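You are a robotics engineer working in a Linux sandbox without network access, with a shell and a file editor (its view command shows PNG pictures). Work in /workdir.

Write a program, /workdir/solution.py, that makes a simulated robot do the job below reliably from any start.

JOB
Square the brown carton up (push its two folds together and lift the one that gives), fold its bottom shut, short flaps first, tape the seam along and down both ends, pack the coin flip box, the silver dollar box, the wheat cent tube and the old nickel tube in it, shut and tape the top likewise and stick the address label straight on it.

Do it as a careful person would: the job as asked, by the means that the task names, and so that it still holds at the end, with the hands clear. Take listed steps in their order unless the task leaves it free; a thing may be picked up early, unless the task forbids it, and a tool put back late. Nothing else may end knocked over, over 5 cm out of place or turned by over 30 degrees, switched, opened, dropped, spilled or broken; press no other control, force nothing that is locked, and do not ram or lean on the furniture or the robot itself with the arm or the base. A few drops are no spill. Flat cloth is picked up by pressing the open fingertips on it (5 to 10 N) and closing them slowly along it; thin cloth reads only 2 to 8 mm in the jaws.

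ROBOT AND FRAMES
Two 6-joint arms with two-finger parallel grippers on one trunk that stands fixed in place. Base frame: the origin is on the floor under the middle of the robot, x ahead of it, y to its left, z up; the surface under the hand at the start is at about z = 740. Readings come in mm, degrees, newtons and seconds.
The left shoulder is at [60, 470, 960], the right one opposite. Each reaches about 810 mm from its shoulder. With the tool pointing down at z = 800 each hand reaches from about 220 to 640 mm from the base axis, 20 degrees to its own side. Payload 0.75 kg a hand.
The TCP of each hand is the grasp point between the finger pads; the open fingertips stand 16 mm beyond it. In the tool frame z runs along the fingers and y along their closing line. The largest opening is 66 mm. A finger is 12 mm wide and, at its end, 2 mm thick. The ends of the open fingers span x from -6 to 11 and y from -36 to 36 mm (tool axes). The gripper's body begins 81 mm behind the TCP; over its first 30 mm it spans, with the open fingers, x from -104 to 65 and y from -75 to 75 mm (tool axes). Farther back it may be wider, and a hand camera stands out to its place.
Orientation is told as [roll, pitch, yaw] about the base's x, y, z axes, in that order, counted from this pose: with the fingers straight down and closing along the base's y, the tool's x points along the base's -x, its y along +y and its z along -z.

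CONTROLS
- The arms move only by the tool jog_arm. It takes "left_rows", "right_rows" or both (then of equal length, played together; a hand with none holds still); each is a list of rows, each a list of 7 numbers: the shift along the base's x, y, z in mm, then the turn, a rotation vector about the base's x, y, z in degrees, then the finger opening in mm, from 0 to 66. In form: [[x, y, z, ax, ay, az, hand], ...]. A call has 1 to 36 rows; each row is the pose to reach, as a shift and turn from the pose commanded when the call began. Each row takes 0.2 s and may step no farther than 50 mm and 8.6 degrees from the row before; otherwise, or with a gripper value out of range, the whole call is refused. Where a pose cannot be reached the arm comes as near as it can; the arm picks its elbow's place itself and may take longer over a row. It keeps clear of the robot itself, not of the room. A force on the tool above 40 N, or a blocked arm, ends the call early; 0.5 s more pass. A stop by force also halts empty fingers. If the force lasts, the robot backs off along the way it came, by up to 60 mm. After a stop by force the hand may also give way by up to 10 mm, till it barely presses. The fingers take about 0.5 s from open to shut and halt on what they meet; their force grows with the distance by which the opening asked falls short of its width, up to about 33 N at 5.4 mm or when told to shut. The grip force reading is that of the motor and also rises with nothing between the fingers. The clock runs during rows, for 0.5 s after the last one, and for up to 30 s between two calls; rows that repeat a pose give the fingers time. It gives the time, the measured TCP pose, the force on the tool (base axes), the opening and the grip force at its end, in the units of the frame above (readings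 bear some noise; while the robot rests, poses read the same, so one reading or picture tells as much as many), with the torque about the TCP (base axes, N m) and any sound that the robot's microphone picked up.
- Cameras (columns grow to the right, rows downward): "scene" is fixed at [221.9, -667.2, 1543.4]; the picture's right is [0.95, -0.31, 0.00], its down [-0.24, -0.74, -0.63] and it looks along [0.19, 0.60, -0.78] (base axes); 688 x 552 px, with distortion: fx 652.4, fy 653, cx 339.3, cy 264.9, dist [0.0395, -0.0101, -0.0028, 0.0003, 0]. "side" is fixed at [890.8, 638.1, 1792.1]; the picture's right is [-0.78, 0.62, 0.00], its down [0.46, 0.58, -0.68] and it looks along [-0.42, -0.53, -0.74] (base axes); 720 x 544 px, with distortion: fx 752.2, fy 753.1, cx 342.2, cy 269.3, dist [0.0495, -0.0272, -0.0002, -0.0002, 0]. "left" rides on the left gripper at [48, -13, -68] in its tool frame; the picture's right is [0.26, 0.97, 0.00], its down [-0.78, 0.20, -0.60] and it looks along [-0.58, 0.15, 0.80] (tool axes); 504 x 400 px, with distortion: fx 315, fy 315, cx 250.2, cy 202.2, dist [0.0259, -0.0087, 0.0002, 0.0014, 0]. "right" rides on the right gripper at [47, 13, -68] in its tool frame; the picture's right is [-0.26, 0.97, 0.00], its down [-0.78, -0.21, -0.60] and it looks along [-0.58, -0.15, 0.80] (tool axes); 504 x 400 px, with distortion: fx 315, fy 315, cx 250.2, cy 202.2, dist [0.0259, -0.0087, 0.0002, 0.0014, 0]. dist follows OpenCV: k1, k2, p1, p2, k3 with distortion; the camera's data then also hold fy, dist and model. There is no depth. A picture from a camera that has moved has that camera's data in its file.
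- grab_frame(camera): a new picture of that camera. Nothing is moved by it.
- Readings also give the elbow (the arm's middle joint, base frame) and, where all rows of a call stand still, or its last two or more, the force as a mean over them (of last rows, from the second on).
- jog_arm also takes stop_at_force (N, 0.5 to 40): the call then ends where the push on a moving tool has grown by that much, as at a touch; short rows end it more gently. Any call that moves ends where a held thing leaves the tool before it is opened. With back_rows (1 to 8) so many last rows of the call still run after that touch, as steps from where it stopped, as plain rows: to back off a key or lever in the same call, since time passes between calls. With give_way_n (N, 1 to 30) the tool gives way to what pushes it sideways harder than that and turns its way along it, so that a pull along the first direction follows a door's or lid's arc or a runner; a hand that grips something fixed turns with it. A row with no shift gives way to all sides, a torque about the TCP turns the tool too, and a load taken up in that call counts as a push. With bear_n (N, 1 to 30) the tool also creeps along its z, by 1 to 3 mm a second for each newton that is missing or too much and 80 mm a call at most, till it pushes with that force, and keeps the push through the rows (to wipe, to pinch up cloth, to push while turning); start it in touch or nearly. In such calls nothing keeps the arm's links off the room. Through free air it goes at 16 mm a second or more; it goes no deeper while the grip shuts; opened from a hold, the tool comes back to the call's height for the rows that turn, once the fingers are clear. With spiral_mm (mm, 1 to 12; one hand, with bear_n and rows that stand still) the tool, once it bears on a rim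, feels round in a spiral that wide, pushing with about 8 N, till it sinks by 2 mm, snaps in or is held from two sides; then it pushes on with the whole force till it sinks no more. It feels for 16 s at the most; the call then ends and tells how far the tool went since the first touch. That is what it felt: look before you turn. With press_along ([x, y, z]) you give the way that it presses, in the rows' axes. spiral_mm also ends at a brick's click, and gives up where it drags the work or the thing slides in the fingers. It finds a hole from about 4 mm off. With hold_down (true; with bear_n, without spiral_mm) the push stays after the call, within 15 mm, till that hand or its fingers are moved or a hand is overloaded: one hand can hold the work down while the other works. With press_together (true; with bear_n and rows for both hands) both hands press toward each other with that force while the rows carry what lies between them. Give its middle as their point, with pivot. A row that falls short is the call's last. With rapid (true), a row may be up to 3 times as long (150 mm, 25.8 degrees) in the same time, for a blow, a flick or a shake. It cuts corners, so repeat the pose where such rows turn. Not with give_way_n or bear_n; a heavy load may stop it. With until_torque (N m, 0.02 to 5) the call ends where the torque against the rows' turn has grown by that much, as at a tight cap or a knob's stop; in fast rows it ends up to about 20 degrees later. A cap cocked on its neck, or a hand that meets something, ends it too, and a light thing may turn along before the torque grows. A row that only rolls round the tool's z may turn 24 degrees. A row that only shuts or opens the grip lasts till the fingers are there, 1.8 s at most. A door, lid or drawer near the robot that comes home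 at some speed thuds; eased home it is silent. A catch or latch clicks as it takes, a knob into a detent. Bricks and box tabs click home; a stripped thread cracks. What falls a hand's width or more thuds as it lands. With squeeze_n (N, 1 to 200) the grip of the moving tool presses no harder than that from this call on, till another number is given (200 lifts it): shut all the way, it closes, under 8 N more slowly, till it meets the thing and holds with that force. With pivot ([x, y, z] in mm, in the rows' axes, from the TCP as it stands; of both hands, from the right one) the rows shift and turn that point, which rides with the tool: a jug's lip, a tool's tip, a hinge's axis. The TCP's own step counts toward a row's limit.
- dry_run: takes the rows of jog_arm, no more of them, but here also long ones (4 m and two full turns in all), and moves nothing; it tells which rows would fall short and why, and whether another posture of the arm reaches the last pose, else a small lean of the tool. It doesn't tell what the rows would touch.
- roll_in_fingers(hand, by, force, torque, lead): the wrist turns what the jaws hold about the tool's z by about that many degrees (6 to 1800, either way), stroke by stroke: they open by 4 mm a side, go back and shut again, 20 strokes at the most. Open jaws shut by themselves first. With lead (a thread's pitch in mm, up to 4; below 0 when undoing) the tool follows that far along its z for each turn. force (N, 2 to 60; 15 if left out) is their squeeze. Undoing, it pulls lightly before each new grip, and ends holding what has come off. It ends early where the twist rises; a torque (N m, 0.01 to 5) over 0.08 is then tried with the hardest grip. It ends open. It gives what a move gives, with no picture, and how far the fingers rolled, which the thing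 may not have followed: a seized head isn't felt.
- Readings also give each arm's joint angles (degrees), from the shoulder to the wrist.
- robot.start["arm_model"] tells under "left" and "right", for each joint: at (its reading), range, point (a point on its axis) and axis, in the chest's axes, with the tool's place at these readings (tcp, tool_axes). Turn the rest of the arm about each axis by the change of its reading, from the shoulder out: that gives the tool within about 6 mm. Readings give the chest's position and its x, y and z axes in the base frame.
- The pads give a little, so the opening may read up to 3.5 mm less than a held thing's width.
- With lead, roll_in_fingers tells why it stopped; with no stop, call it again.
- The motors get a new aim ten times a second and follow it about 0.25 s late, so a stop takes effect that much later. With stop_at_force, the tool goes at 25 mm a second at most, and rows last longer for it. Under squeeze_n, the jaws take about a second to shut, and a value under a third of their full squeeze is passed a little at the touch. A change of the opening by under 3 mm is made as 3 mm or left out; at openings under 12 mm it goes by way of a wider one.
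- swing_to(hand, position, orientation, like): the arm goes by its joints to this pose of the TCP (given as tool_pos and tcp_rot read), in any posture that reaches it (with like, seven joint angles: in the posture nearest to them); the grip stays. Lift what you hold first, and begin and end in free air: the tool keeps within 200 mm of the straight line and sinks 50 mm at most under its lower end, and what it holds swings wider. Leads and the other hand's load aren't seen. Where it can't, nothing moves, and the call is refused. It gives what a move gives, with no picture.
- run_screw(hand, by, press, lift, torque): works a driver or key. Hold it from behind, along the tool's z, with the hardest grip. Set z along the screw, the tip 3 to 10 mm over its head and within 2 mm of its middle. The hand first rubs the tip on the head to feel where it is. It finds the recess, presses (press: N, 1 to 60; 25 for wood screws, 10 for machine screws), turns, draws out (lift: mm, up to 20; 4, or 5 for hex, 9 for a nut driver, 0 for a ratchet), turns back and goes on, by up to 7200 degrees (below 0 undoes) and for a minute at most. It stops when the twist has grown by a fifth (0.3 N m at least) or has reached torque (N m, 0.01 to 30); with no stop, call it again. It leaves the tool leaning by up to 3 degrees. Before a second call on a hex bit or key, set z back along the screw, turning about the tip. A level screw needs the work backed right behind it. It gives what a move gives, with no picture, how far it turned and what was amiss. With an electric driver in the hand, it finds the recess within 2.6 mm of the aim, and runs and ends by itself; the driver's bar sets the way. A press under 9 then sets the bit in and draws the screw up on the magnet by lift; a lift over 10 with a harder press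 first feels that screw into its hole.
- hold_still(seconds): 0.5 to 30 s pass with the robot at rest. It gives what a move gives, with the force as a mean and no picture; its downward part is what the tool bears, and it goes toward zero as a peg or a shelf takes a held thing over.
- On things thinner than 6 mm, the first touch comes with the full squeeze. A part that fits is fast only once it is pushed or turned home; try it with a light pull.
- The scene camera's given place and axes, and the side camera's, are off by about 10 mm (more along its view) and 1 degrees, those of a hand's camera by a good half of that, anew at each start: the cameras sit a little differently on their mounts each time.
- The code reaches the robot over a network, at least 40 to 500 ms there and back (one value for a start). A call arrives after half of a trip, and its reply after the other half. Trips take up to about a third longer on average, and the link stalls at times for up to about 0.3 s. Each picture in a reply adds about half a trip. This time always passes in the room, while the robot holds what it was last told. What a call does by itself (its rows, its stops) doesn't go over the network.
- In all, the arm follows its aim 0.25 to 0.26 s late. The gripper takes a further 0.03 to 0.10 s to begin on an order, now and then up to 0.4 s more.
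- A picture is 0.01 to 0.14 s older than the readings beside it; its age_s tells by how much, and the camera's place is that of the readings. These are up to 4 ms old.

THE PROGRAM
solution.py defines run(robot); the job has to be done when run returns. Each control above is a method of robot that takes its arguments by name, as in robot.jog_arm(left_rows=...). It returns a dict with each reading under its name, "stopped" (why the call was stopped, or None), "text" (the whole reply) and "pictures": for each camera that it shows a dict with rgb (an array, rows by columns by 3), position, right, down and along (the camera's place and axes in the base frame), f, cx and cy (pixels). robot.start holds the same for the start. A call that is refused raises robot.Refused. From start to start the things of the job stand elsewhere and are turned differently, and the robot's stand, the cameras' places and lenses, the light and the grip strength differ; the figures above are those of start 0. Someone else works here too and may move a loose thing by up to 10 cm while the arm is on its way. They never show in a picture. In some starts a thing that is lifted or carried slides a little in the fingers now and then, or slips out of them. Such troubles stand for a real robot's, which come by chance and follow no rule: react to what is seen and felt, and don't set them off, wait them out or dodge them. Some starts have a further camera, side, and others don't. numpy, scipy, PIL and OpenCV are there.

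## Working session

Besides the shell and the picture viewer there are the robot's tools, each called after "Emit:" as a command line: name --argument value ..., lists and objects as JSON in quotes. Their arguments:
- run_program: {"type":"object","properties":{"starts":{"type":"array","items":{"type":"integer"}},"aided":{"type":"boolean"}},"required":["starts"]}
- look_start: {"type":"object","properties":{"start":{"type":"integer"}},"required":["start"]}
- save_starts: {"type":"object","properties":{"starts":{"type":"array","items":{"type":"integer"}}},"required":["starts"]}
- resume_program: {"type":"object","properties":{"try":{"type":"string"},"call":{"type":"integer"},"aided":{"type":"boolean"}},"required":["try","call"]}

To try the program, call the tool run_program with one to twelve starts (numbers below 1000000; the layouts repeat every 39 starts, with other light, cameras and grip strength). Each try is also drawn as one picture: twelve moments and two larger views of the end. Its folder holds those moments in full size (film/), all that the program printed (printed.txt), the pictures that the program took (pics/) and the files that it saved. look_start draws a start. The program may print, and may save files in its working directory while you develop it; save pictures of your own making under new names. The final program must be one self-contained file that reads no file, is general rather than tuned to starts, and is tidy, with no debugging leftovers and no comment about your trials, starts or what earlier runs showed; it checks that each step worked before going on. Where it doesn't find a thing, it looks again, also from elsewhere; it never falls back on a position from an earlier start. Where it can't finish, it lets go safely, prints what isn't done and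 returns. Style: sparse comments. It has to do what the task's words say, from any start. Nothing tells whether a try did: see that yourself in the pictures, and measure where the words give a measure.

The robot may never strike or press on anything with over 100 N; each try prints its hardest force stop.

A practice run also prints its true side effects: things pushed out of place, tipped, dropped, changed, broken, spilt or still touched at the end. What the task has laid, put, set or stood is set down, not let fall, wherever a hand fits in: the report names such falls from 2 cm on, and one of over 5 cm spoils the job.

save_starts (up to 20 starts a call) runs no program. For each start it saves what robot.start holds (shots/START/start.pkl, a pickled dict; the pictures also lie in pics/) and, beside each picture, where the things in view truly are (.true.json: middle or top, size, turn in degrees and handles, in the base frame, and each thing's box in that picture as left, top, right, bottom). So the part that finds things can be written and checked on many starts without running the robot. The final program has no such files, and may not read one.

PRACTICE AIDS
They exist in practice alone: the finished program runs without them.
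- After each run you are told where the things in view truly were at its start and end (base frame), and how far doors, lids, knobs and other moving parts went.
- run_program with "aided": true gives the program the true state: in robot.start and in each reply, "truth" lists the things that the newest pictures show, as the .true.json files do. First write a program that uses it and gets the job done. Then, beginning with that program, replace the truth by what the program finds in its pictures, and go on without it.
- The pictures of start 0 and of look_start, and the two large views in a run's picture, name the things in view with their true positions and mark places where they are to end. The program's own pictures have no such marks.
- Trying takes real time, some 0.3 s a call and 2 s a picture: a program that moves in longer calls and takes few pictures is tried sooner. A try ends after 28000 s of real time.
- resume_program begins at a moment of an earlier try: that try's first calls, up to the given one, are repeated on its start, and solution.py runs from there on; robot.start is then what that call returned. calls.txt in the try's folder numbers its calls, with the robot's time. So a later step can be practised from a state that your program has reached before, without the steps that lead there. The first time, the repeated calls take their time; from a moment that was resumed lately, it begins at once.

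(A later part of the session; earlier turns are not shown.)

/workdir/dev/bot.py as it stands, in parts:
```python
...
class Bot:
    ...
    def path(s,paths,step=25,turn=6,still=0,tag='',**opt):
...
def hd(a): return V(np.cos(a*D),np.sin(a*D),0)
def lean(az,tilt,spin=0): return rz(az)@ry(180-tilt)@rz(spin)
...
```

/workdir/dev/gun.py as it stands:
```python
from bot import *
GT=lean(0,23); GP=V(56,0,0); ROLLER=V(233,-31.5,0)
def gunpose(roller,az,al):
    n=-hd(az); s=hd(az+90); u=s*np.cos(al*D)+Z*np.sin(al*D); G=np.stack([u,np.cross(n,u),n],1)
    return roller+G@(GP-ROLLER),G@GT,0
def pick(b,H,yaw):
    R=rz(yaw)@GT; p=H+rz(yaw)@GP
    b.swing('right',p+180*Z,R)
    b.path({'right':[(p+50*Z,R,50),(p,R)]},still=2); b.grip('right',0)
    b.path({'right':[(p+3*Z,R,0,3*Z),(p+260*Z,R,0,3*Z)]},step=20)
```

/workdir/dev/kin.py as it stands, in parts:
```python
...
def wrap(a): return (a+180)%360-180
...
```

```bash
cd /workdir; cat runs/020_start0/out.txt runs/020_start0/printed.txt 2>/dev/null | cut -c1-200 | head -20; cat > /tmp/scan.py <<'E'
import sys,os; sys.path.insert(0,'/workdir/dev'); os.chdir('/tmp')
from gun import *
import gun
def both(h,p,R):
    q=ik(h,p,R)
    if q is None: return None
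    return q,V(*q[:3],wrap(q[3]+180),-q[4],wrap(q[5]+180))
for tilt,spin in((0,0),(10,0),(23,0),(0,180),(20,180),(40,180)):
  gun.GT=lean(0,tilt,spin)
  for z in(914,843):
    for az in(110,125,140):
        C=V(420,-155,z); e=hd(az)
        K=np.array([(-126,-60,-55),(-126,0,-55),(-110,14,-65),(10,14,-65),(110,14,-115),(126,0,-135),(126,-60,-135),(126,-60,-110)],float)
        S=np.concatenate([np.linspace(a,b,12) for a,b in zip(K,K[1:])]); o=[]
        Q=[both('right',*gunpose(C+s*e+zz*Z,az-90,al)[:2]) for s,zz,al in S]
        if any(q is None for q in Q): print(tilt,spin,z,az,'reach'); continue
        for br in(0,1):
            q=np.array([x[br] for x in Q]); q[:,3]=np.unwrap(q[:,3],period=360); q[:,5]=np.unwrap(q[:,5],period=360)
            o.append(f'q4 {q[:,3].min():.0f}..{q[:,3].max():.0f} q6 {q[:,5].min():.0f}..{q[:,5].max():.0f}')
        print(tilt,spin,z,az,'|q5| %.0f..%.0f'%(abs(q[:,4]).min(),abs(q[:,4]).max()),'+',o[0],' -',o[1])
E
python3 /tmp/scan.py; rm -f /tmp/out.txt
```

```text
  qerr [ 0.1 -0.1 -0.1 -0.1  0.1 -0. ]
0 0 56 769 [(33.1, 2), (32.5, 1), (32.6, 1), (20.4, 16)] 21.8
  qerr [-0.1  0.2 -0.1  0.   0.3 -0.4]
0 18 58 765 [(33.0, 1), (33.1, 1), (33.1, 1), (19.9, 16)] 21.8
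  qerr [-0.  -0.   0.   0.  -0.  -0.1]
180 0 56 769 [(32.8, 1), (33.2, 0), (32.8, 0), (20.0, 16)] 21.8
  qerr [-0.1  0.1 -0.1 -0.3  0.2 -0.1]
180 25 58 766 [(32.9, 0), (33.2, 0), (33.2, 0), (20.1, 16)] 21.8
  qerr [-0.  -0.1 -0.1 -0.2  0.3 -0.2]
Traceback (most recent call last):
  File "solution.py", line 11, in run
    b.path({'right':[(p+50*Z,R,50),(p,R)]},still=2); b.grip('right',0,squeeze_n=200)
    ~~~~~~^^^^^^^^^^^^^^^^^^^^^^^^^^^^^^^^^^^^^^^^^
  File "/workdir/dev/bot.py", line 55, in path
    return s.play(plan,tag,**opt)
           ~~~~~~^^^^^^^^^^^^^^^^
0 0 914 110 |q5| 39..64 + q4 156..255 q6 -106..51  - q4 -24..75 q6 -286..-129
0 0 914 125 |q5| 34..61 + q4 132..241 q6 -92..68  - q4 -48..61 q6 -272..-112
0 0 914 140 |q5| 32..62 + q4 115..222 q6 -76..84  - q4 -65..42 q6 -256..-96
0 0 843 110 |q5| 56..77 + q4 160..250 q6 -95..44  - q4 -20..70 q6 -275..-136
0 0 843 125 |q5| 49..70 + q4 138..235 q6 -80..58  - q4 -42..55 q6 -260..-122
0 0 843 140 |q5| 48..68 + q4 120..215 q6 -65..73  - q4 -60..35 q6 -245..-107
10 0 914 110 |q5| 23..66 + q4 135..269 q6 -118..69  - q4 -45..89 q6 -298..-111
10 0 914 125 |q5| 17..58 + q4 113..259 q6 -106..84  - q4 -67..79 q6 -286..-96
10 0 914 140 |q5| 14..59 + q4 98..243 q6 -93..98  - q4 -82..63 q6 -273..-82
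10 0 843 110 |q5| 39..67 + q4 145..265 q6 -107..54  - q4 -35..85 q6 -287..-126
10 0 843 125 |q5| 32..62 + q4 122..252 q6 -93..70  - q4 -58..72 q6 -273..-110
10 0 843 140 |q5| 30..62 + q4 105..233 q6 -78..85  - q4 -75..53 q6 -258..-95
23 0 914 110 |q5| 3..75 + q4 92..288 q6 -133..105  - q4 -88..108 q6 -313..-75
23 0 914 125 |q5| 5..62 + q4 -88..97 q6 93..267  - q4 -268..-83 q6 -87..87
23 0 914 140 |q5| 8..62 + q4 -104..83 q6 105..276  - q4 -284..-97 q6 -75..96
23 0 843 110 |q5| 16..73 + q4 118..282 q6 -122..77  - q4 -62..102 q6 -302..-103
23 0 843 125 |q5| 9..61 + q4 98..272 q6 -110..91  - q4 -82..92 q6 -290..-89
23 0 843 140 |q5| 8..60 + q4 84..258 q6 -99..103  - q4 -96..78 q6 -279..-77
0 180 914 110 |q5| 39..64 + q4 156..255 q6 -286..-129  - q4 -24..75 q6 -106..51
0 180 914 125 |q5| 34..61 + q4 132..241 q6 -272..-112  - q4 -48..61 q6 -92..68
0 180 914 140 |q5| 32..62 + q4 115..222 q6 -256..-96  - q4 -65..42 q6 -76..84
0 180 843 110 |q5| 56..77 + q4 160..250 q6 -275..-136  - q4 -20..70 q6 -95..44
0 180 843 125 |q5| 49..70 + q4 138..235 q6 -260..-122  - q4 -42..55 q6 -80..58
0 180 843 140 |q5| 48..68 + q4 120..215 q6 -245..-107  - q4 -60..35 q6 -65..73
20 180 914 110 |q5| 7..73 + q4 104..284 q6 -309..-86  - q4 -76..104 q6 -129..94
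20 180 914 125 |q5| 2..60 + q4 90..281 q6 -299..-78  - q4 -90..101 q6 -119..102
20 180 914 140 |q5| 3..60 + q4 -114..90 q6 -83..105  - q4 -294..-90 q6 97..285
20 180 843 110 |q5| 22..71 + q4 125..278 q6 -298..-109  - q4 -55..98 q6 -118..71
20 180 843 125 |q5| 15..61 + q4 104..268 q6 -286..-94  - q4 -76..88 q6 -106..86
20 180 843 140 |q5| 13..60 + q4 89..252 q6 -274..-81  - q4 -91..72 q6 -94..99
40 180 914 110 |q5| 25..97 + q4 -64..77 q6 -66..60  - q4 -244..-103 q6 114..240
40 180 914 125 |q5| 32..77 + q4 -66..68 q6 -61..57  - q4 -246..-112 q6 119..237
40 180 914 140 |q5| 34..76 + q4 -73..61 q6 -55..56  - q4 -253..-119 q6 125..236
40 180 843 110 |q5| 12..89 + q4 -63..92 q6 -85..71  - q4 -243..-88 q6 95..251
40 180 843 125 |q5| 19..72 + q4 -70..75 q6 -74..71  - q4 -250..-105 q6 106..251
40 180 843 140 |q5| 21..70 + q4 -80..65 q6 -64..71  - q4 -260..-115 q6 116..251
```

```bash
cd /workdir; ls; ls runs | tail -5; cat dev/kin.py; cat dev/bot.py
```

```text
dev
pics
runs
shots
solution.py
start0
tools
v
041_start0
042_start0
043_start0
044_start0
045_start0
import numpy as np
from scipy.spatial.transform import Rotation as Rot
D=np.pi/180
SIDE={'left':1,'right':-1}
DOWN=np.diag([-1.,1.,-1.])
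LIM=np.array([[-175,175],[-104,70],[2,178],[-175,175],[-105,126],[-175,175]],float)
def rx(a): c,s=np.cos(a*D),np.sin(a*D); return np.array([[1,0,0],[0,c,-s],[0,s,c]])
def ry(a): c,s=np.cos(a*D),np.sin(a*D); return np.array([[c,0,s],[0,1,0],[-s,0,c]])
def rz(a): c,s=np.cos(a*D),np.sin(a*D); return np.array([[c,-s,0],[s,c,0],[0,0,1]])
def rpy(r): return rz(r[2])@ry(r[1])@rx(r[0])@DOWN
def torpy(R): return Rot.from_matrix(R@DOWN).as_euler('xyz',degrees=True)
def rvec(R): return Rot.from_matrix(R).as_rotvec(degrees=True)
def rmat(v): return Rot.from_rotvec(np.asarray(v,float),degrees=True).as_matrix()
def V(*a): return np.array(a,float)
def unit(v): v=np.asarray(v,float); return v/np.linalg.norm(v)
def shoulder(h): return V(60,470*SIDE[h],960)
def joints(h,a):
    q=np.array(a,float)[[0,1,3,4,5,6]]
    if h=='left': q[[0,3,5]]*=-1
    return q
def like(h,q):
    q=np.array(q,float)
    if h=='left': q[[0,3,5]]*=-1
    return [float(x) for x in (q[0],q[1],0,q[2],q[3],q[4],q[5])]
def chain(h,q):
    S=shoulder(h); R=rz(q[0]); ax=[V(0,0,1),R[:,1]]; R=R@ry(q[1]); E=S+R@V(60,0,300)
    ax.append(R[:,1]); R=R@ry(q[2]); W=E+R[:,2]*300; ax.append(R[:,2]); R=R@rz(q[3]); ax.append(R[:,1])
    R=R@ry(q[4]); ax.append(R[:,2]); R=R@rz(q[5])
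    return W+R[:,2]*200,R,np.array([S,S,E,W,W,W]),np.array(ax)
def fk(h,q): return chain(h,q)[:2]
def jac(h,q):
    p,R,P,A=chain(h,q); return np.vstack([np.cross(A,p-P).T,A.T])
L1=np.hypot(60,300); A1=np.arctan2(60,300)/D
def wrap(a): return (a+180)%360-180
def ik(h,p,R,near=None):
    w=p-R[:,2]*200-shoulder(h); r=np.hypot(w[0],w[1]); d=np.hypot(r,w[2])
    c=(d*d-L1*L1-9e4)/(600*L1)
    if abs(c)>1: return None
    e=np.arccos(c)/D; q1=np.arctan2(w[1],w[0])/D
    u=np.arctan2(r,w[2])/D-np.arctan2(300*np.sin(e*D),L1+300*np.cos(e*D))/D
    q2=u-A1; q3=e+A1; M=(rz(q1)@ry(q2+q3)).T@R
    q5=np.arccos(np.clip(M[2,2],-1,1))/D
    q4=np.arctan2(M[1,2],M[0,2])/D if q5>1e-3 else 0.
    out=[]
    for a,b in((q4,q5),(wrap(q4+180),-q5)):
        N=(rz(a)@ry(b)).T@M; out.append(V(q1,q2,q3,a,b,np.arctan2(N[1,0],N[0,0])/D))
    ref=V(0,0,0,0,60,0) if near is None else near
    return out[0]
def margin(q):
    if q is None: return -99
    return min((q-LIM[:,0]).min(),(LIM[:,1]-q).min(),q[2]-20,q[4]-8)
def aim(h,p,tilt,spin=0,side=0):
    s=shoulder(h); az=np.arctan2(p[1]-s[1],p[0]-s[0])/D
    return rz(az+side)@ry(180-tilt)@rz(spin)
def grav(h,q):
    p,R,P,A=chain(h,q); S,E,W=P[0],P[2],P[3]
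    ms=[(.8,S+.68*(E-S),1),(.8,E+.35*(W-E),2),(.12,E+.85*(W-E),3),(.3,W+R[:,2]*40,4),(.75,W+R[:,2]*100-R[:,0]*12,5)]
    return np.array([sum(m*9.81e-3*np.cross(c-P[j],V(0,0,-1))@A[j] for m,c,k in ms if k>=j) for j in range(6)])
import pickle,os,sys
from kin import *
np.set_printoptions(precision=1,suppress=True,linewidth=160)
SOFT=V(.13,.13,.1,.65,.42,1.8); KF=V(.76,.21,.21,.9,.43,2.); STICK=V(.07,.14,.1,.12,.14,.18)
CAL={0:([.13,-.04,-.11,-.96,-.54,2.08],[-1.22,.25,-.06,2.27,.86,-.79]),18:([.45,-.14,.39,-.52,-.25,-2.01],[-.29,-.04,.11,1.63,-1.12,.69]),1:([-1.19,-.22,-.23,2.93,-.33,-1.68],[-1.69,.09,-.32,3.77,1.66,-.55])}
OUT=open('out.txt','a',buffering=1)
def say(*a): print(*a,file=OUT)
class Bot:
    dec=0
    def __init__(s,robot,cal=None):
        s.r=robot; s.last=robot.start; s.n=0; s.log=[]; s.verbose=True; s.truth={}
        s.off=dict(zip(SIDE,map(np.array,CAL[cal]))) if cal is not None else {h:np.zeros(6) for h in SIDE}
        s.qc={h:s.qread(h) for h in SIDE}; s.qd={h:s.qc[h]+s.off[h] for h in SIDE}; s.dir={h:np.zeros(6) for h in SIDE}; s.w={h:66. for h in SIDE}
        for t in robot.start.get('truth',[]): s.truth[t['name']]=t
    def save(s,name):
        pickle.dump({k:v for k,v in s.__dict__.items() if k not in('r','log')},open(f'/workdir/dev/st_{name}.pkl','wb')); print('SAVED',name,'call',s.n)
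    def load(s,name): s.__dict__.update(pickle.load(open(f'/workdir/dev/st_{name}.pkl','rb')))
    def qread(s,h):
        q=joints(h,s.last[h+'_joint angles']); f=ik(h,np.array(s.last[h+'_tool_pos']),rpy(s.last[h+'_tcp_rot']),q)
        return f if f is not None and abs(f-q).max()<.4 else q
    def q(s,h): return s.qread(h)+s.off[h]
    def pose(s,h): return fk(h,s.q(h))
    def F(s,h): return np.array(s.last.get(h+'_mean force',s.last[h+'_contact_force']))
    def goal(s,h): return fk(h,s.qd[h])
    def call(s,name,**k):
        s.n+=1; r=getattr(s.r,name)(**k)
        if 'left_tool_pos' in r: s.last=r
        return r
    def show(s,hs,tag=''):
        r=s.last
        for h in hs:
            p,R=s.pose(h); g,G=s.goal(h)
            say(f"#{s.n} t{r['t']} {tag} {h[0]} p{p} e{p-g} re{rvec(R@G.T)} F{np.array(r.get(h+'_mean force',r[h+'_contact_force']))} w{r[h+'_width']} g{r[h+'_finger_force']}",('STOP '+str(r['stopped'])) if r['stopped'] else '',*[l for l in r['text'].split('\n') if not l.startswith(('left_','right_','t:','chest','left joints','right joints','stopped','stops so far'))])
    def aimq(s,h,q,dirn,f=np.zeros(3)):
        tau=grav(h,q); return q-s.off[h]-SOFT*tau+KF*(jac(h,q)[:3].T@f/1000)+dirn*(STICK+.07*abs(tau)*V(0,1,1,0,0,0))
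    def path(s,paths,step=25,turn=6,still=0,tag='',**opt):
        m=max(len(v) for v in paths.values()); rows={h:[] for h in paths}
        s.f=getattr(s,'f',{h:np.zeros(3) for h in SIDE}); cur={h:(*s.goal(h),s.w[h],s.f[h]) for h in paths}
        for i in range(m):
            nx={}
            for h,v in paths.items():
                t=v[min(i,len(v)-1)]; nx[h]=(np.array(t[0],float),t[1],t[2] if len(t)>2 else cur[h][2],np.array(t[3],float) if len(t)>3 else np.zeros(3))
            n=max(max(1,int(np.ceil(np.linalg.norm(nx[h][0]-cur[h][0])/step-1e-6)),int(np.ceil(np.linalg.norm(rvec(nx[h][1]@cur[h][1].T))/turn-1e-6)),int(np.ceil(np.linalg.norm(nx[h][3]-cur[h][3])/3))) for h in paths)
            for h in paths:
                a,b=cur[h],nx[h]; rv=rvec(b[1]@a[1].T)
                rows[h]+=[(a[0]+(b[0]-a[0])*k/n,rmat(rv*k/n)@a[1],b[2],a[3]+(b[3]-a[3])*k/n) for k in range(1,n+1)]
            cur=nx
        plan={}
        for h in rows:
            rows[h]+=[rows[h][-1]]*still
            q=s.qd[h]; d=s.dir[h]; plan[h]=[]
            for p,R,w,f in rows[h]:
                q2=ik(h,p,R,q)
                if margin(q2)<0: raise RuntimeError(f'unreachable {h} {p} {torpy(R)} {q2}')
                d=np.clip(d+(q2-q)/.15,-1,1); q=q2; plan[h].append((q,d,s.aimq(h,q,d,f),w,f))
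        return s.play(plan,tag,**opt)
    def jmove(s,h,*qs,step=35,turn=7,tag='jm',still=0):
        q=s.qd[h]; d=s.dir[h]; plan=[]; s.f=getattr(s,'f',{h:np.zeros(3) for h in SIDE})
        for q1 in qs:
            q0=q; P=[fk(h,q0+(q1-q0)*t) for t in np.linspace(0,1,21)]
            n=int(np.ceil(max(1,abs(q1-q0).max()/turn,20*max(max(np.linalg.norm(a[0]-b[0])/step,np.linalg.norm(rvec(a[1]@b[1].T))/turn) for a,b in zip(P,P[1:])))))
            for k in range(1,n+1):
                q2=q0+(q1-q0)*k/n; d=np.clip(d+(q2-q)/.15,-1,1); q=q2; plan.append((q,d,s.aimq(h,q,d),s.w[h],np.zeros(3)))
        s.play({h:plan+plan[-1:]*still},tag); say('  qerr',s.q(h)-s.qd[h])
    def play(s,plan,tag='',**opt):
        N=len(list(plan.values())[0])
        for i in range(0,N,36):
            k={}
            for h in plan:
                p0,R0=fk(h,s.qc[h]); k[h+'_rows']=[]
                for q,d,qc,w,f in plan[h][i:i+36]:
                    p,R=fk(h,qc); k[h+'_rows'].append([float(x) for x in(*(p-p0),*rvec(R@R0.T),w)])
            r=s.call('jog_arm',**k,**opt)
            for h in plan: s.qd[h],s.dir[h],s.qc[h],s.w[h],s.f[h]=plan[h][min(i+35,N-1)]
            if s.verbose: s.show(plan,tag)
            for h in plan: s.log.append(dict(kind='move',h=h,qc=s.qc[h],q=s.qread(h),F=r.get(h+'_mean force',r[h+'_contact_force']),T=r[h+'_torque'],stop=r['stopped']))
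            if r['stopped']:
                for h in plan: s.qd[h]=s.q(h); s.dir[h]=np.zeros(6); s.qc[h]=s.qread(h); s.f[h]=np.zeros(3)
                if not opt: raise RuntimeError(r['stopped'])
                break
        return r
    def go(s,h,p=None,R=None,w=None,**k):
        g,G=s.goal(h)
        return s.path({h:[(g if p is None else p,G if R is None else R,s.w[h] if w is None else w)]},**k)
    def rel(s,h,d,**k): return s.go(h,s.goal(h)[0]+V(*d),**k)
    def grip(s,h,w,**k): return s.go(h,w=w,still=2,**k)
    def swing(s,h,p,R):
        q=ik(h,np.array(p,float),R)
        if margin(q)<0: raise RuntimeError(f'unreachable {h} {p} {q}')
        d=np.sign(q-s.qd[h]); qc=s.aimq(h,q,d); p,R=fk(h,qc)
        s.call('swing_to',hand=h,position=[float(x) for x in p],orientation=[float(x) for x in torpy(R)],like=like(h,qc))
        s.qd[h],s.dir[h],s.qc[h]=q,d,qc
        if s.verbose: s.show([h],'swing')
    def pic(s,c):
        r=s.call('grab_frame',camera=c); p=r['pictures'][c]
        for t in r.get('truth',[]): s.truth[t['name']]=t
        s.seen=[t['name'] for t in r.get('truth',[])]
        s.log.append(dict(kind='pic',n=s.n,cam=c,pic=p,q={h:s.q(h) for h in SIDE},last={k:v for k,v in s.last.items() if k not in('pictures','truth')},truth=r.get('truth')))
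        return p
    def look(s,*cams):
        seen=set()
        for c in cams or('side',): s.pic(c); seen|=set(s.seen)
        o=[]
        for n in sorted(seen):
            t=s.truth[n]
            if 'now' in t: o.append(''.join(x[0] for x in n[13:].split()[:2])+f"={t['now']:.{s.dec}f}")
            elif n in('brown carton','red tape gun'): o.append(f"{n}{[int(x) for x in t['centre']]} y{t['yaw']:.0f} t{t['tilt']}"+(' intool %s %s'%tuple(s.pose('right')[1].T@(np.array(x)-s.pose('right')[0]) for x in(t['handles'][0],t['centre'])) if 'handles' in t else ''))
            elif 'tape' in n: o.append(str(t))
        say(f'#{s.n} LOOK',', '.join(o))
    def dump(s): pickle.dump(s.log,open('log.pkl','wb'))
def frame(z,y):
    z=unit(z); y=unit(y-z*(z@y)); return np.stack([np.cross(y,z),y,z],1)
Z=V(0,0,1)
def low(R,w): return -min((R@V(x,y*(w/2+2),16))[2] for x in(-5,7) for y in(-1,1))
def hd(a): return V(np.cos(a*D),np.sin(a*D),0)
def lean(az,tilt,spin=0): return rz(az)@ry(180-tilt)@rz(spin)
def mount(h):
    s=SIDE[h]; r=unit([.26*s,.97,0]); a=unit([-.58,.15*s,.80]); return V(47.5,-13*s,-68),np.stack([r,unit(np.cross(a,r)),a],1)
def viewpose(h,eye,target,up):
    """tool pose that puts the hand camera at eye, the target in the upper middle of the picture"""
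    m,M=mount(h); a=unit(target-eye); r=unit(np.cross(a,up)); C=np.stack([r,np.cross(a,r),a],1)@rx(-12)
    R=C@M.T; R=Rot.from_matrix(R).as_matrix(); return eye-R@m,R
```

```bash
cd /workdir; cat dev/gun.py; cat dev/fold.py; cat solution.py; cat tools/dry.py tools/o.sh
```

```text
from bot import *
GT=lean(0,23); GP=V(56,0,0); ROLLER=V(233,-31.5,0)
def gunpose(roller,az,al):
    n=-hd(az); s=hd(az+90); u=s*np.cos(al*D)+Z*np.sin(al*D); G=np.stack([u,np.cross(n,u),n],1)
    return roller+G@(GP-ROLLER),G@GT,0
def pick(b,H,yaw):
    R=rz(yaw)@GT; p=H+rz(yaw)@GP
    b.swing('right',p+180*Z,R)
    b.path({'right':[(p+50*Z,R,50),(p,R)]},still=2); b.grip('right',0)
    b.path({'right':[(p+3*Z,R,0,3*Z),(p+260*Z,R,0,3*Z)]},step=20)
from bot import *
TIP=V(-5,0,16)
END={'left':1,'right':-1}
def boxframe(b):
    if os.getcwd()=="/tmp": return V(410,-150,912),hd(120),88
    b.look('side','scene'); t=b.truth['brown carton']; e=hd(t['yaw']); f=V(*t['centre']); 
    th=[180-b.truth[n]['now'] if 'back' in n else b.truth[n]['now'] for n in b.seen if n.endswith('wall')][0]
    C=f+75*hd(t['yaw']+th); C[2]=f[2]+48
    return C,e,th
def out(C,e,h): return e*END[h]
def corner(C,e,h,s,T=0,tilt=45,back=0,r=45,inn=30):
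    """pinch pose on the long flap at side s (+1: left of e) at the hand's end"""
    o=e*END[h]; m=np.cross(Z,e)*s; f=Z*np.cos(T*D)-m*np.sin(T*D)
    z=-o*np.sin(tilt*D)-f*np.cos(tilt*D); R=frame(z,np.cross(f,-o))
    return C+75*m+(110-inn)*o+r*f-back*z,R
def pushpose(C,e,h,T,r=48,tilt=45,lat=0,M=.42,n=None):
    o=e*END[h]; n=-o if n is None else n; H=C+110*o-4*Z+lat*np.cross(Z,n); f=lambda T:Z*np.cos(T*D)+n*np.sin(T*D)
    R=frame(-o*np.sin(tilt*D)-Z*np.cos(tilt*D),np.cross(Z,-o))
    return H+r*f(T)-1.75*f(T+90)-R@TIP,R,0,np.clip(T/20,0,1)*M*1000/r*f(T+90)
def fold(b,name,sg,Tsw=45,Tend=115,M=420,r=60,watch=True,hz=.15,lat=0):
    b.pic('side'); t=b.truth['brown carton '+name+' flap']; H=V(*t['pivot']); n=unit(np.cross(t['axis'],Z)); T0=t['now']
    def e(T): return Z*np.cos(T*D)+n*np.sin(T*D)
    def pin(T,r,w=0,f=V(0,0,0)): return (H+r*e(T),frame(-e(T),sg*e(T+90)),w,f)
    far=-pin(0,0)[1][:,0]; H=H+lat*far
    def F(T): h=hz*np.cos(T*D); return M/(r-16)*(h*n-Z)/(np.sin(T*D)+h*np.cos(T*D))
    def tip(T,tl,w,ln=0):
        R=rmat(ln*np.cross(far,Z))@frame(-e(tl),sg*e(tl+90)); p=H+(r-16)*e(T)-1.75*e(T+90)
        return (p-R@V(0,-sg*w/2,16),R,w,F(T))
    g,G=b.goal('right'); p,R=pin(T0,100)[:2]; top=H[2]+115
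    b.jmove('right',ik('right',V(*(.5*(g+p))[:2],top),R)); b.path({'right':[(p,R,30),pin(T0,r,30)]},still=1); b.grip('right',0)
    def rep(T):
        if watch: b.show(['right'],f'T{T}'); b.look('side')
    Ts=np.linspace(T0,Tsw,int((Tsw-T0)/4)+2)[1:]
    b.path({'right':[pin(t,r,0,-3*Z+(F(Tsw)+3*Z)*np.clip((t-Tsw+20)/20,0,1)) for t in Ts]},still=2); rep(Tsw)
    b.path({'right':[tip(Tsw+2*i,Tsw-2*i,w) for i,w in((1,13),(2,16),(3,20))]},still=2); rep(Tsw+6)
    b.path({'right':[tip(Tsw+6+3*i,Tsw-6-5*i,w) for i,w in((1,25),(2,30),(3,35),(4,40))]},still=2); rep(Tsw+18)
    Ts=np.arange(Tsw+23,90,5)
    b.path({'right':[tip(T,max(0,Tsw-30-4*i),44,2*i) for i,T in enumerate(Ts)]},still=2); rep(Ts[-1])
    b.path({'right':[tip(T,0,44,10) for T in np.linspace(Ts[-1],Tend,6)[1:]]},still=2); rep(Tend)
    p,R=tip(Tend-25,0,44,10)[:2]
    b.path({'right':[(p,R,44),(p+85*Z,R,44)]},step=12); b.look('side')
def crease(b,name,sg,lat=15,hold=8):
    b.pic('side'); t=b.truth['brown carton '+name+' flap']; H=V(*t['pivot']); n=unit(np.cross(t['axis'],Z))
    R=frame(-Z,sg*n); far=-R[:,0]; H=H+lat*far; R=rmat(10*np.cross(far,Z))@R
    def P(x,z,w,f=0): return (H+x*n+z*Z-16*R[:,2],R,w,-f*Z)
    g=b.goal('right')[0]; b.path({'right':[(V(*g[:2],H[2]+110),b.goal('right')[1],60),P(10,94,60),P(10,25,60),P(10,-5,60,3),P(10,-28,60,6)]},step=15,still=1); b.show(['right']); b.look('side')
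    b.path({'right':[P(8,-28,w,6) for w in(50,40,32,26,20)]},still=2,squeeze_n=12); b.show(['right']); b.look('side')
    b.call('hold_still',seconds=hold)
    b.path({'right':[P(8,-28,50,4),P(8,0,50,0),P(8,94,50)]},step=15,squeeze_n=200); b.look('side')
def longs(b,C,e,tilt=55,M=300):
    m=np.cross(Z,e); k=dict(tilt=tilt,r=62,inn=30); h='left'
    p,R=corner(C,e,h,-1,back=70,**k); b.jmove(h,ik(h,p+20*Z,R)); b.path({h:[(p,R,30),(*corner(C,e,h,-1,**k),30)]},still=1); b.grip(h,0); say('pinch',b.last[h+'_width'])
    Hd=corner(C,e,h,-1,**k)
    RR=frame(-m*np.sin(25*D)-Z*np.cos(25*D),np.cross(Z,-m)); f=lambda T:Z*np.cos(T*D)-m*np.sin(T*D)
    def push(T,r=55,a=-25): return (C+75*m+a*e+r*f(T)-1.75*f(T+90)-RR@TIP,RR,0,np.clip(T/20,0,1)*M/r*f(T+90))
    b.grip('right',0); b.jmove('right',ik('right',push(-20)[0]+60*Z,RR)); b.path({'right':[push(-20)]})
    for Ts in(range(-10,31,5),range(35,61,5),range(65,91,5)):
        P=[push(T,a=-25-max(0,T-40)*.6) for T in Ts]
        b.path({'right':P,h:[(*Hd,0,-x[3]*V(1,1,0)-3*Z) for x in P]},still=2); b.show(['right',h]); b.look('side')
    g=lambda T:Z*np.cos(T*D)+m*np.sin(T*D); rt=62-16*np.cos(tilt*D)-7*np.sin(tilt*D); at=80-16*np.sin(tilt*D)+7*np.cos(tilt*D)
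    def F(T): return -M/rt/np.sin(T*D)*Z
    def tip(T,tl,w):
        R=corner(C,e,h,-1,tl,**k)[1]; sg=np.sign(R[:,1]@g(tl+90))
        return (C-75*m+at*e+rt*g(T)-1.75*g(T+90)-R@V(7,-sg*w/2,16),R,w,F(T))
    Tsw=45
    b.path({h:[(*corner(C,e,h,-1,t,**k),0,-3*Z+(F(Tsw)+3*Z)*np.clip((t-Tsw+20)/20,0,1)) for t in range(5,Tsw+1,5)]},still=2); b.show([h]); b.look('side')
    b.path({h:[tip(Tsw+2*i,Tsw-3*i,w) for i,w in((1,13),(2,18),(3,24),(4,30),(5,36),(6,42),(7,48))]},still=2); b.show([h]); b.look('side')
    b.path({h:[tip(60+5*i,max(0,20-4*i),50) for i in range(7)]},still=2); b.show([h]); b.look('side')
    p,R=tip(90,0,50)[:2]; b.path({h:[(p,R,50,-16*Z)]},still=1); b.rel('right',(0,0,100)); b.show([h]); b.look('side')
def longR(b,C,e,M=450,r=62,Tsw=32,a=-35,sg=1):
    m=np.cross(Z,e); H=C+75*m+a*e; n=-m
    def f(T): return Z*np.cos(T*D)+n*np.sin(T*D)
    def pin(T,r,w=0,F=V(0,0,0)): return (H+r*f(T),frame(-f(T),sg*f(T+90)),w,F)
    def F(T): h=.15*np.cos(T*D); return M/(r-16)*(h*n-Z)/(np.sin(T*D)+h*np.cos(T*D))
    def tip(T,tl,w):
        R=frame(-f(tl),sg*f(tl+90)); return (H+(r-16)*f(T)-1.75*f(T+90)-R@V(0,-sg*w/2,16),R,w,F(T))
    def rep(T): b.show(['right'],f'T{T}'); b.look('side')
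    p,R=pin(0,105)[:2]; say(ik('right',p,R),ik('right',*pin(Tsw,r)[:2])); b.jmove('right',ik('right',p+20*Z,R)); b.path({'right':[(p,R,30),pin(0,r,30)]},still=1); b.grip('right',0)
    for T in(8,16,24,32):
        b.path({'right':[pin(t,r,0,-4*Z+(F(Tsw)+4*Z)*np.clip((t-Tsw+20)/20,0,1)) for t in(T-4,T)]},still=2); rep(T); say(round(b.last['right_torque']@e,2))
    b.path({'right':[tip(Tsw+3*i,Tsw-2*i,w) for i,w in((1,13),(2,16),(3,20))]},still=2); rep(Tsw+9)
    b.path({'right':[tip(Tsw+9+5*i,Tsw-6-4*i,w) for i,w in((1,25),(2,30),(3,35),(4,40))]},still=2); rep(Tsw+29)
    b.path({'right':[tip(T,max(0,8-2*i),40) for i,T in enumerate(range(65,91,5))]+[tip(90,0,16)]},still=2); rep(90)
def longL(b,C,e,tilt=55,M=400):
    m=np.cross(Z,e); k=dict(tilt=tilt,r=62,inn=35); h='left'
    p,R=corner(C,e,h,-1,back=70,**k); b.jmove(h,ik(h,p+20*Z,R)); b.path({h:[(p,R,30),(*corner(C,e,h,-1,**k),30)]},still=1); b.grip(h,0); say('pinch',b.last[h+'_width'])
    g=lambda T:Z*np.cos(T*D)+m*np.sin(T*D); rt=62-16*np.cos(tilt*D)-7*np.sin(tilt*D); at=75-16*np.sin(tilt*D)+7*np.cos(tilt*D)
    def F(T): return -M/rt/np.sin(T*D)*Z
    def tip(T,tl,w):
        R=corner(C,e,h,-1,tl,**k)[1]; sg=np.sign(R[:,1]@g(tl+90))
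        return (C-75*m+at*e+rt*g(T)-1.75*g(T+90)-R@V(7,-sg*w/2,16),R,w,F(T))
    Tsw=55
    b.path({h:[(*corner(C,e,h,-1,t,**k),0,-3*Z+(F(Tsw)+3*Z)*np.clip((t-Tsw+20)/20,0,1)) for t in range(5,Tsw+1,5)]},still=2); b.show([h]); b.look('side')
    b.path({h:[tip(Tsw+1*i,Tsw-5*i,w) for i,w in((1,13),(2,18),(3,24),(4,30),(5,36),(6,42),(7,48))]},still=2); b.show([h]); b.look('side')
    b.path({h:[tip(65+5*i,max(0,15-4*i),50) for i in range(6)]},still=2); b.show([h]); b.look('side')
    p,R=tip(90,0,50)[:2]; b.path({h:[(p,R,50,-18*Z)]},still=1); b.rel('right',(0,0,100)); b.show([h]); b.look('side')
def long1(b,C,e,tilt=50,M=400,Tsw=50):
    m=np.cross(Z,e); k=dict(tilt=tilt,r=60,inn=30); h='left'
    p,R=corner(C,e,h,1,back=70,**k); b.jmove(h,ik(h,p+20*Z,R)); b.path({h:[(p,R,30),(*corner(C,e,h,1,**k),30)]},still=1); b.grip(h,0); say('pinch',b.last[h+'_width'])
    b.path({h:[(*corner(C,e,h,1,t,**k),0,-5*Z) for t in range(5,Tsw+1,5)]},still=2); b.show([h]); b.look('side')
    RR=frame(-m*np.sin(20*D)-Z*np.cos(20*D),np.cross(Z,-m)); f=lambda T:Z*np.cos(T*D)-m*np.sin(T*D)
    def push(T,k=1,r=50,a=-45): return (C+75*m+a*e+r*f(T)-1.75*f(T+90)-RR@TIP,RR,0,-k*M/r/np.sin(T*D)*Z)
    b.grip('right',0); b.jmove('right',ik('right',push(Tsw)[0]+90*Z,RR)); b.path({'right':[push(Tsw-10,0),push(Tsw,.5),push(Tsw+2)]},still=2); b.show(['right']); b.look('side')
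    b.path({h:[(*corner(C,e,h,1,Tsw,**k),25)]*3+[(*corner(C,e,h,1,Tsw,back=70,**k),25)]}); b.look('side')
    b.path({'right':[push(T) for T in range(Tsw+5,91,5)]},still=2); b.show(['right']); b.look('side')
import sys; sys.path.insert(0,'/workdir/dev')
from gun import *
def run(robot):
    b=Bot(robot,0); b.load('l'); b.last=robot.start; b.verbose=False
    e=hd(122); a=30; C=V(423,-155.5,914)-12*hd(a)
    def G(s,z,al,f=V(0,0,0)): return (*gunpose(C+s*e+z*Z,a,al),2*Z+f)
    def st(P,*cams):
        b.path({'right':P},step=6,turn=3,still=2); p,R=b.pose('right'); r=p+R@GT.T@(ROLLER-GP)-C
        say('roller',V(r@e,r@hd(a),r[2]),'F',V(b.F('right')@e,b.F('right')[2]),'re',rvec(R@b.goal('right')[1].T)); cams and b.look(*cams)
    for f in(0,9,14,20): st([G(20,14,-68,-f*Z)],'side','left')
    st([G(-40,14,-68,-20*Z)],'side','left')
    st([G(-95,14,-68,-20*Z)],'side','left')
    st([G(-20,14,-68,-20*Z)],'side','left')
    st([G(-20,50,-68)],'side','left')
    b.dump()
import sys,pickle,json,os,runpy; sys.path.insert(0,'/workdir/dev'); os.chdir('/tmp')
import bot
from bot import *
st=pickle.load(open('/workdir/shots/0/start.pkl','rb'))
class R: start=st
Bot.call=lambda s,name,**k:(setattr(s,'n',s.n+1),dict(st,stopped=None,text=''))[1]
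Bot.qread=lambda s,h:(s.qd[h]-s.off[h]) if hasattr(s,'qd') else joints(h,st[h+'_joint angles'])
Bot.show=lambda *a,**k:0; Bot.save=lambda *a:0; Bot.dump=lambda s:print('dry ok',s.n,'calls')
def pic(s,c):
    s.n+=1; s.seen=[]
    for t in json.load(open('/workdir/shots/0/pics/000_side.true.json'))['things']: s.truth.setdefault(t['name'],t)
Bot.pic=pic
runpy.run_path('/workdir/solution.py')['run'](R())
print(*[l for l in open("/tmp/out.txt") if l[0]=="["][:6]); os.remove("/tmp/out.txt")
python3 /workdir/tools/show.py 4 0.5 0:0 | grep -v qerr | sed 's/brown carton//; s/ bt=[-0-9.]*,\?//; s/ [lrf]t=[-0-9.]*,\?//g; s/ [lb]w=[0-9.]*,\?//g'
```

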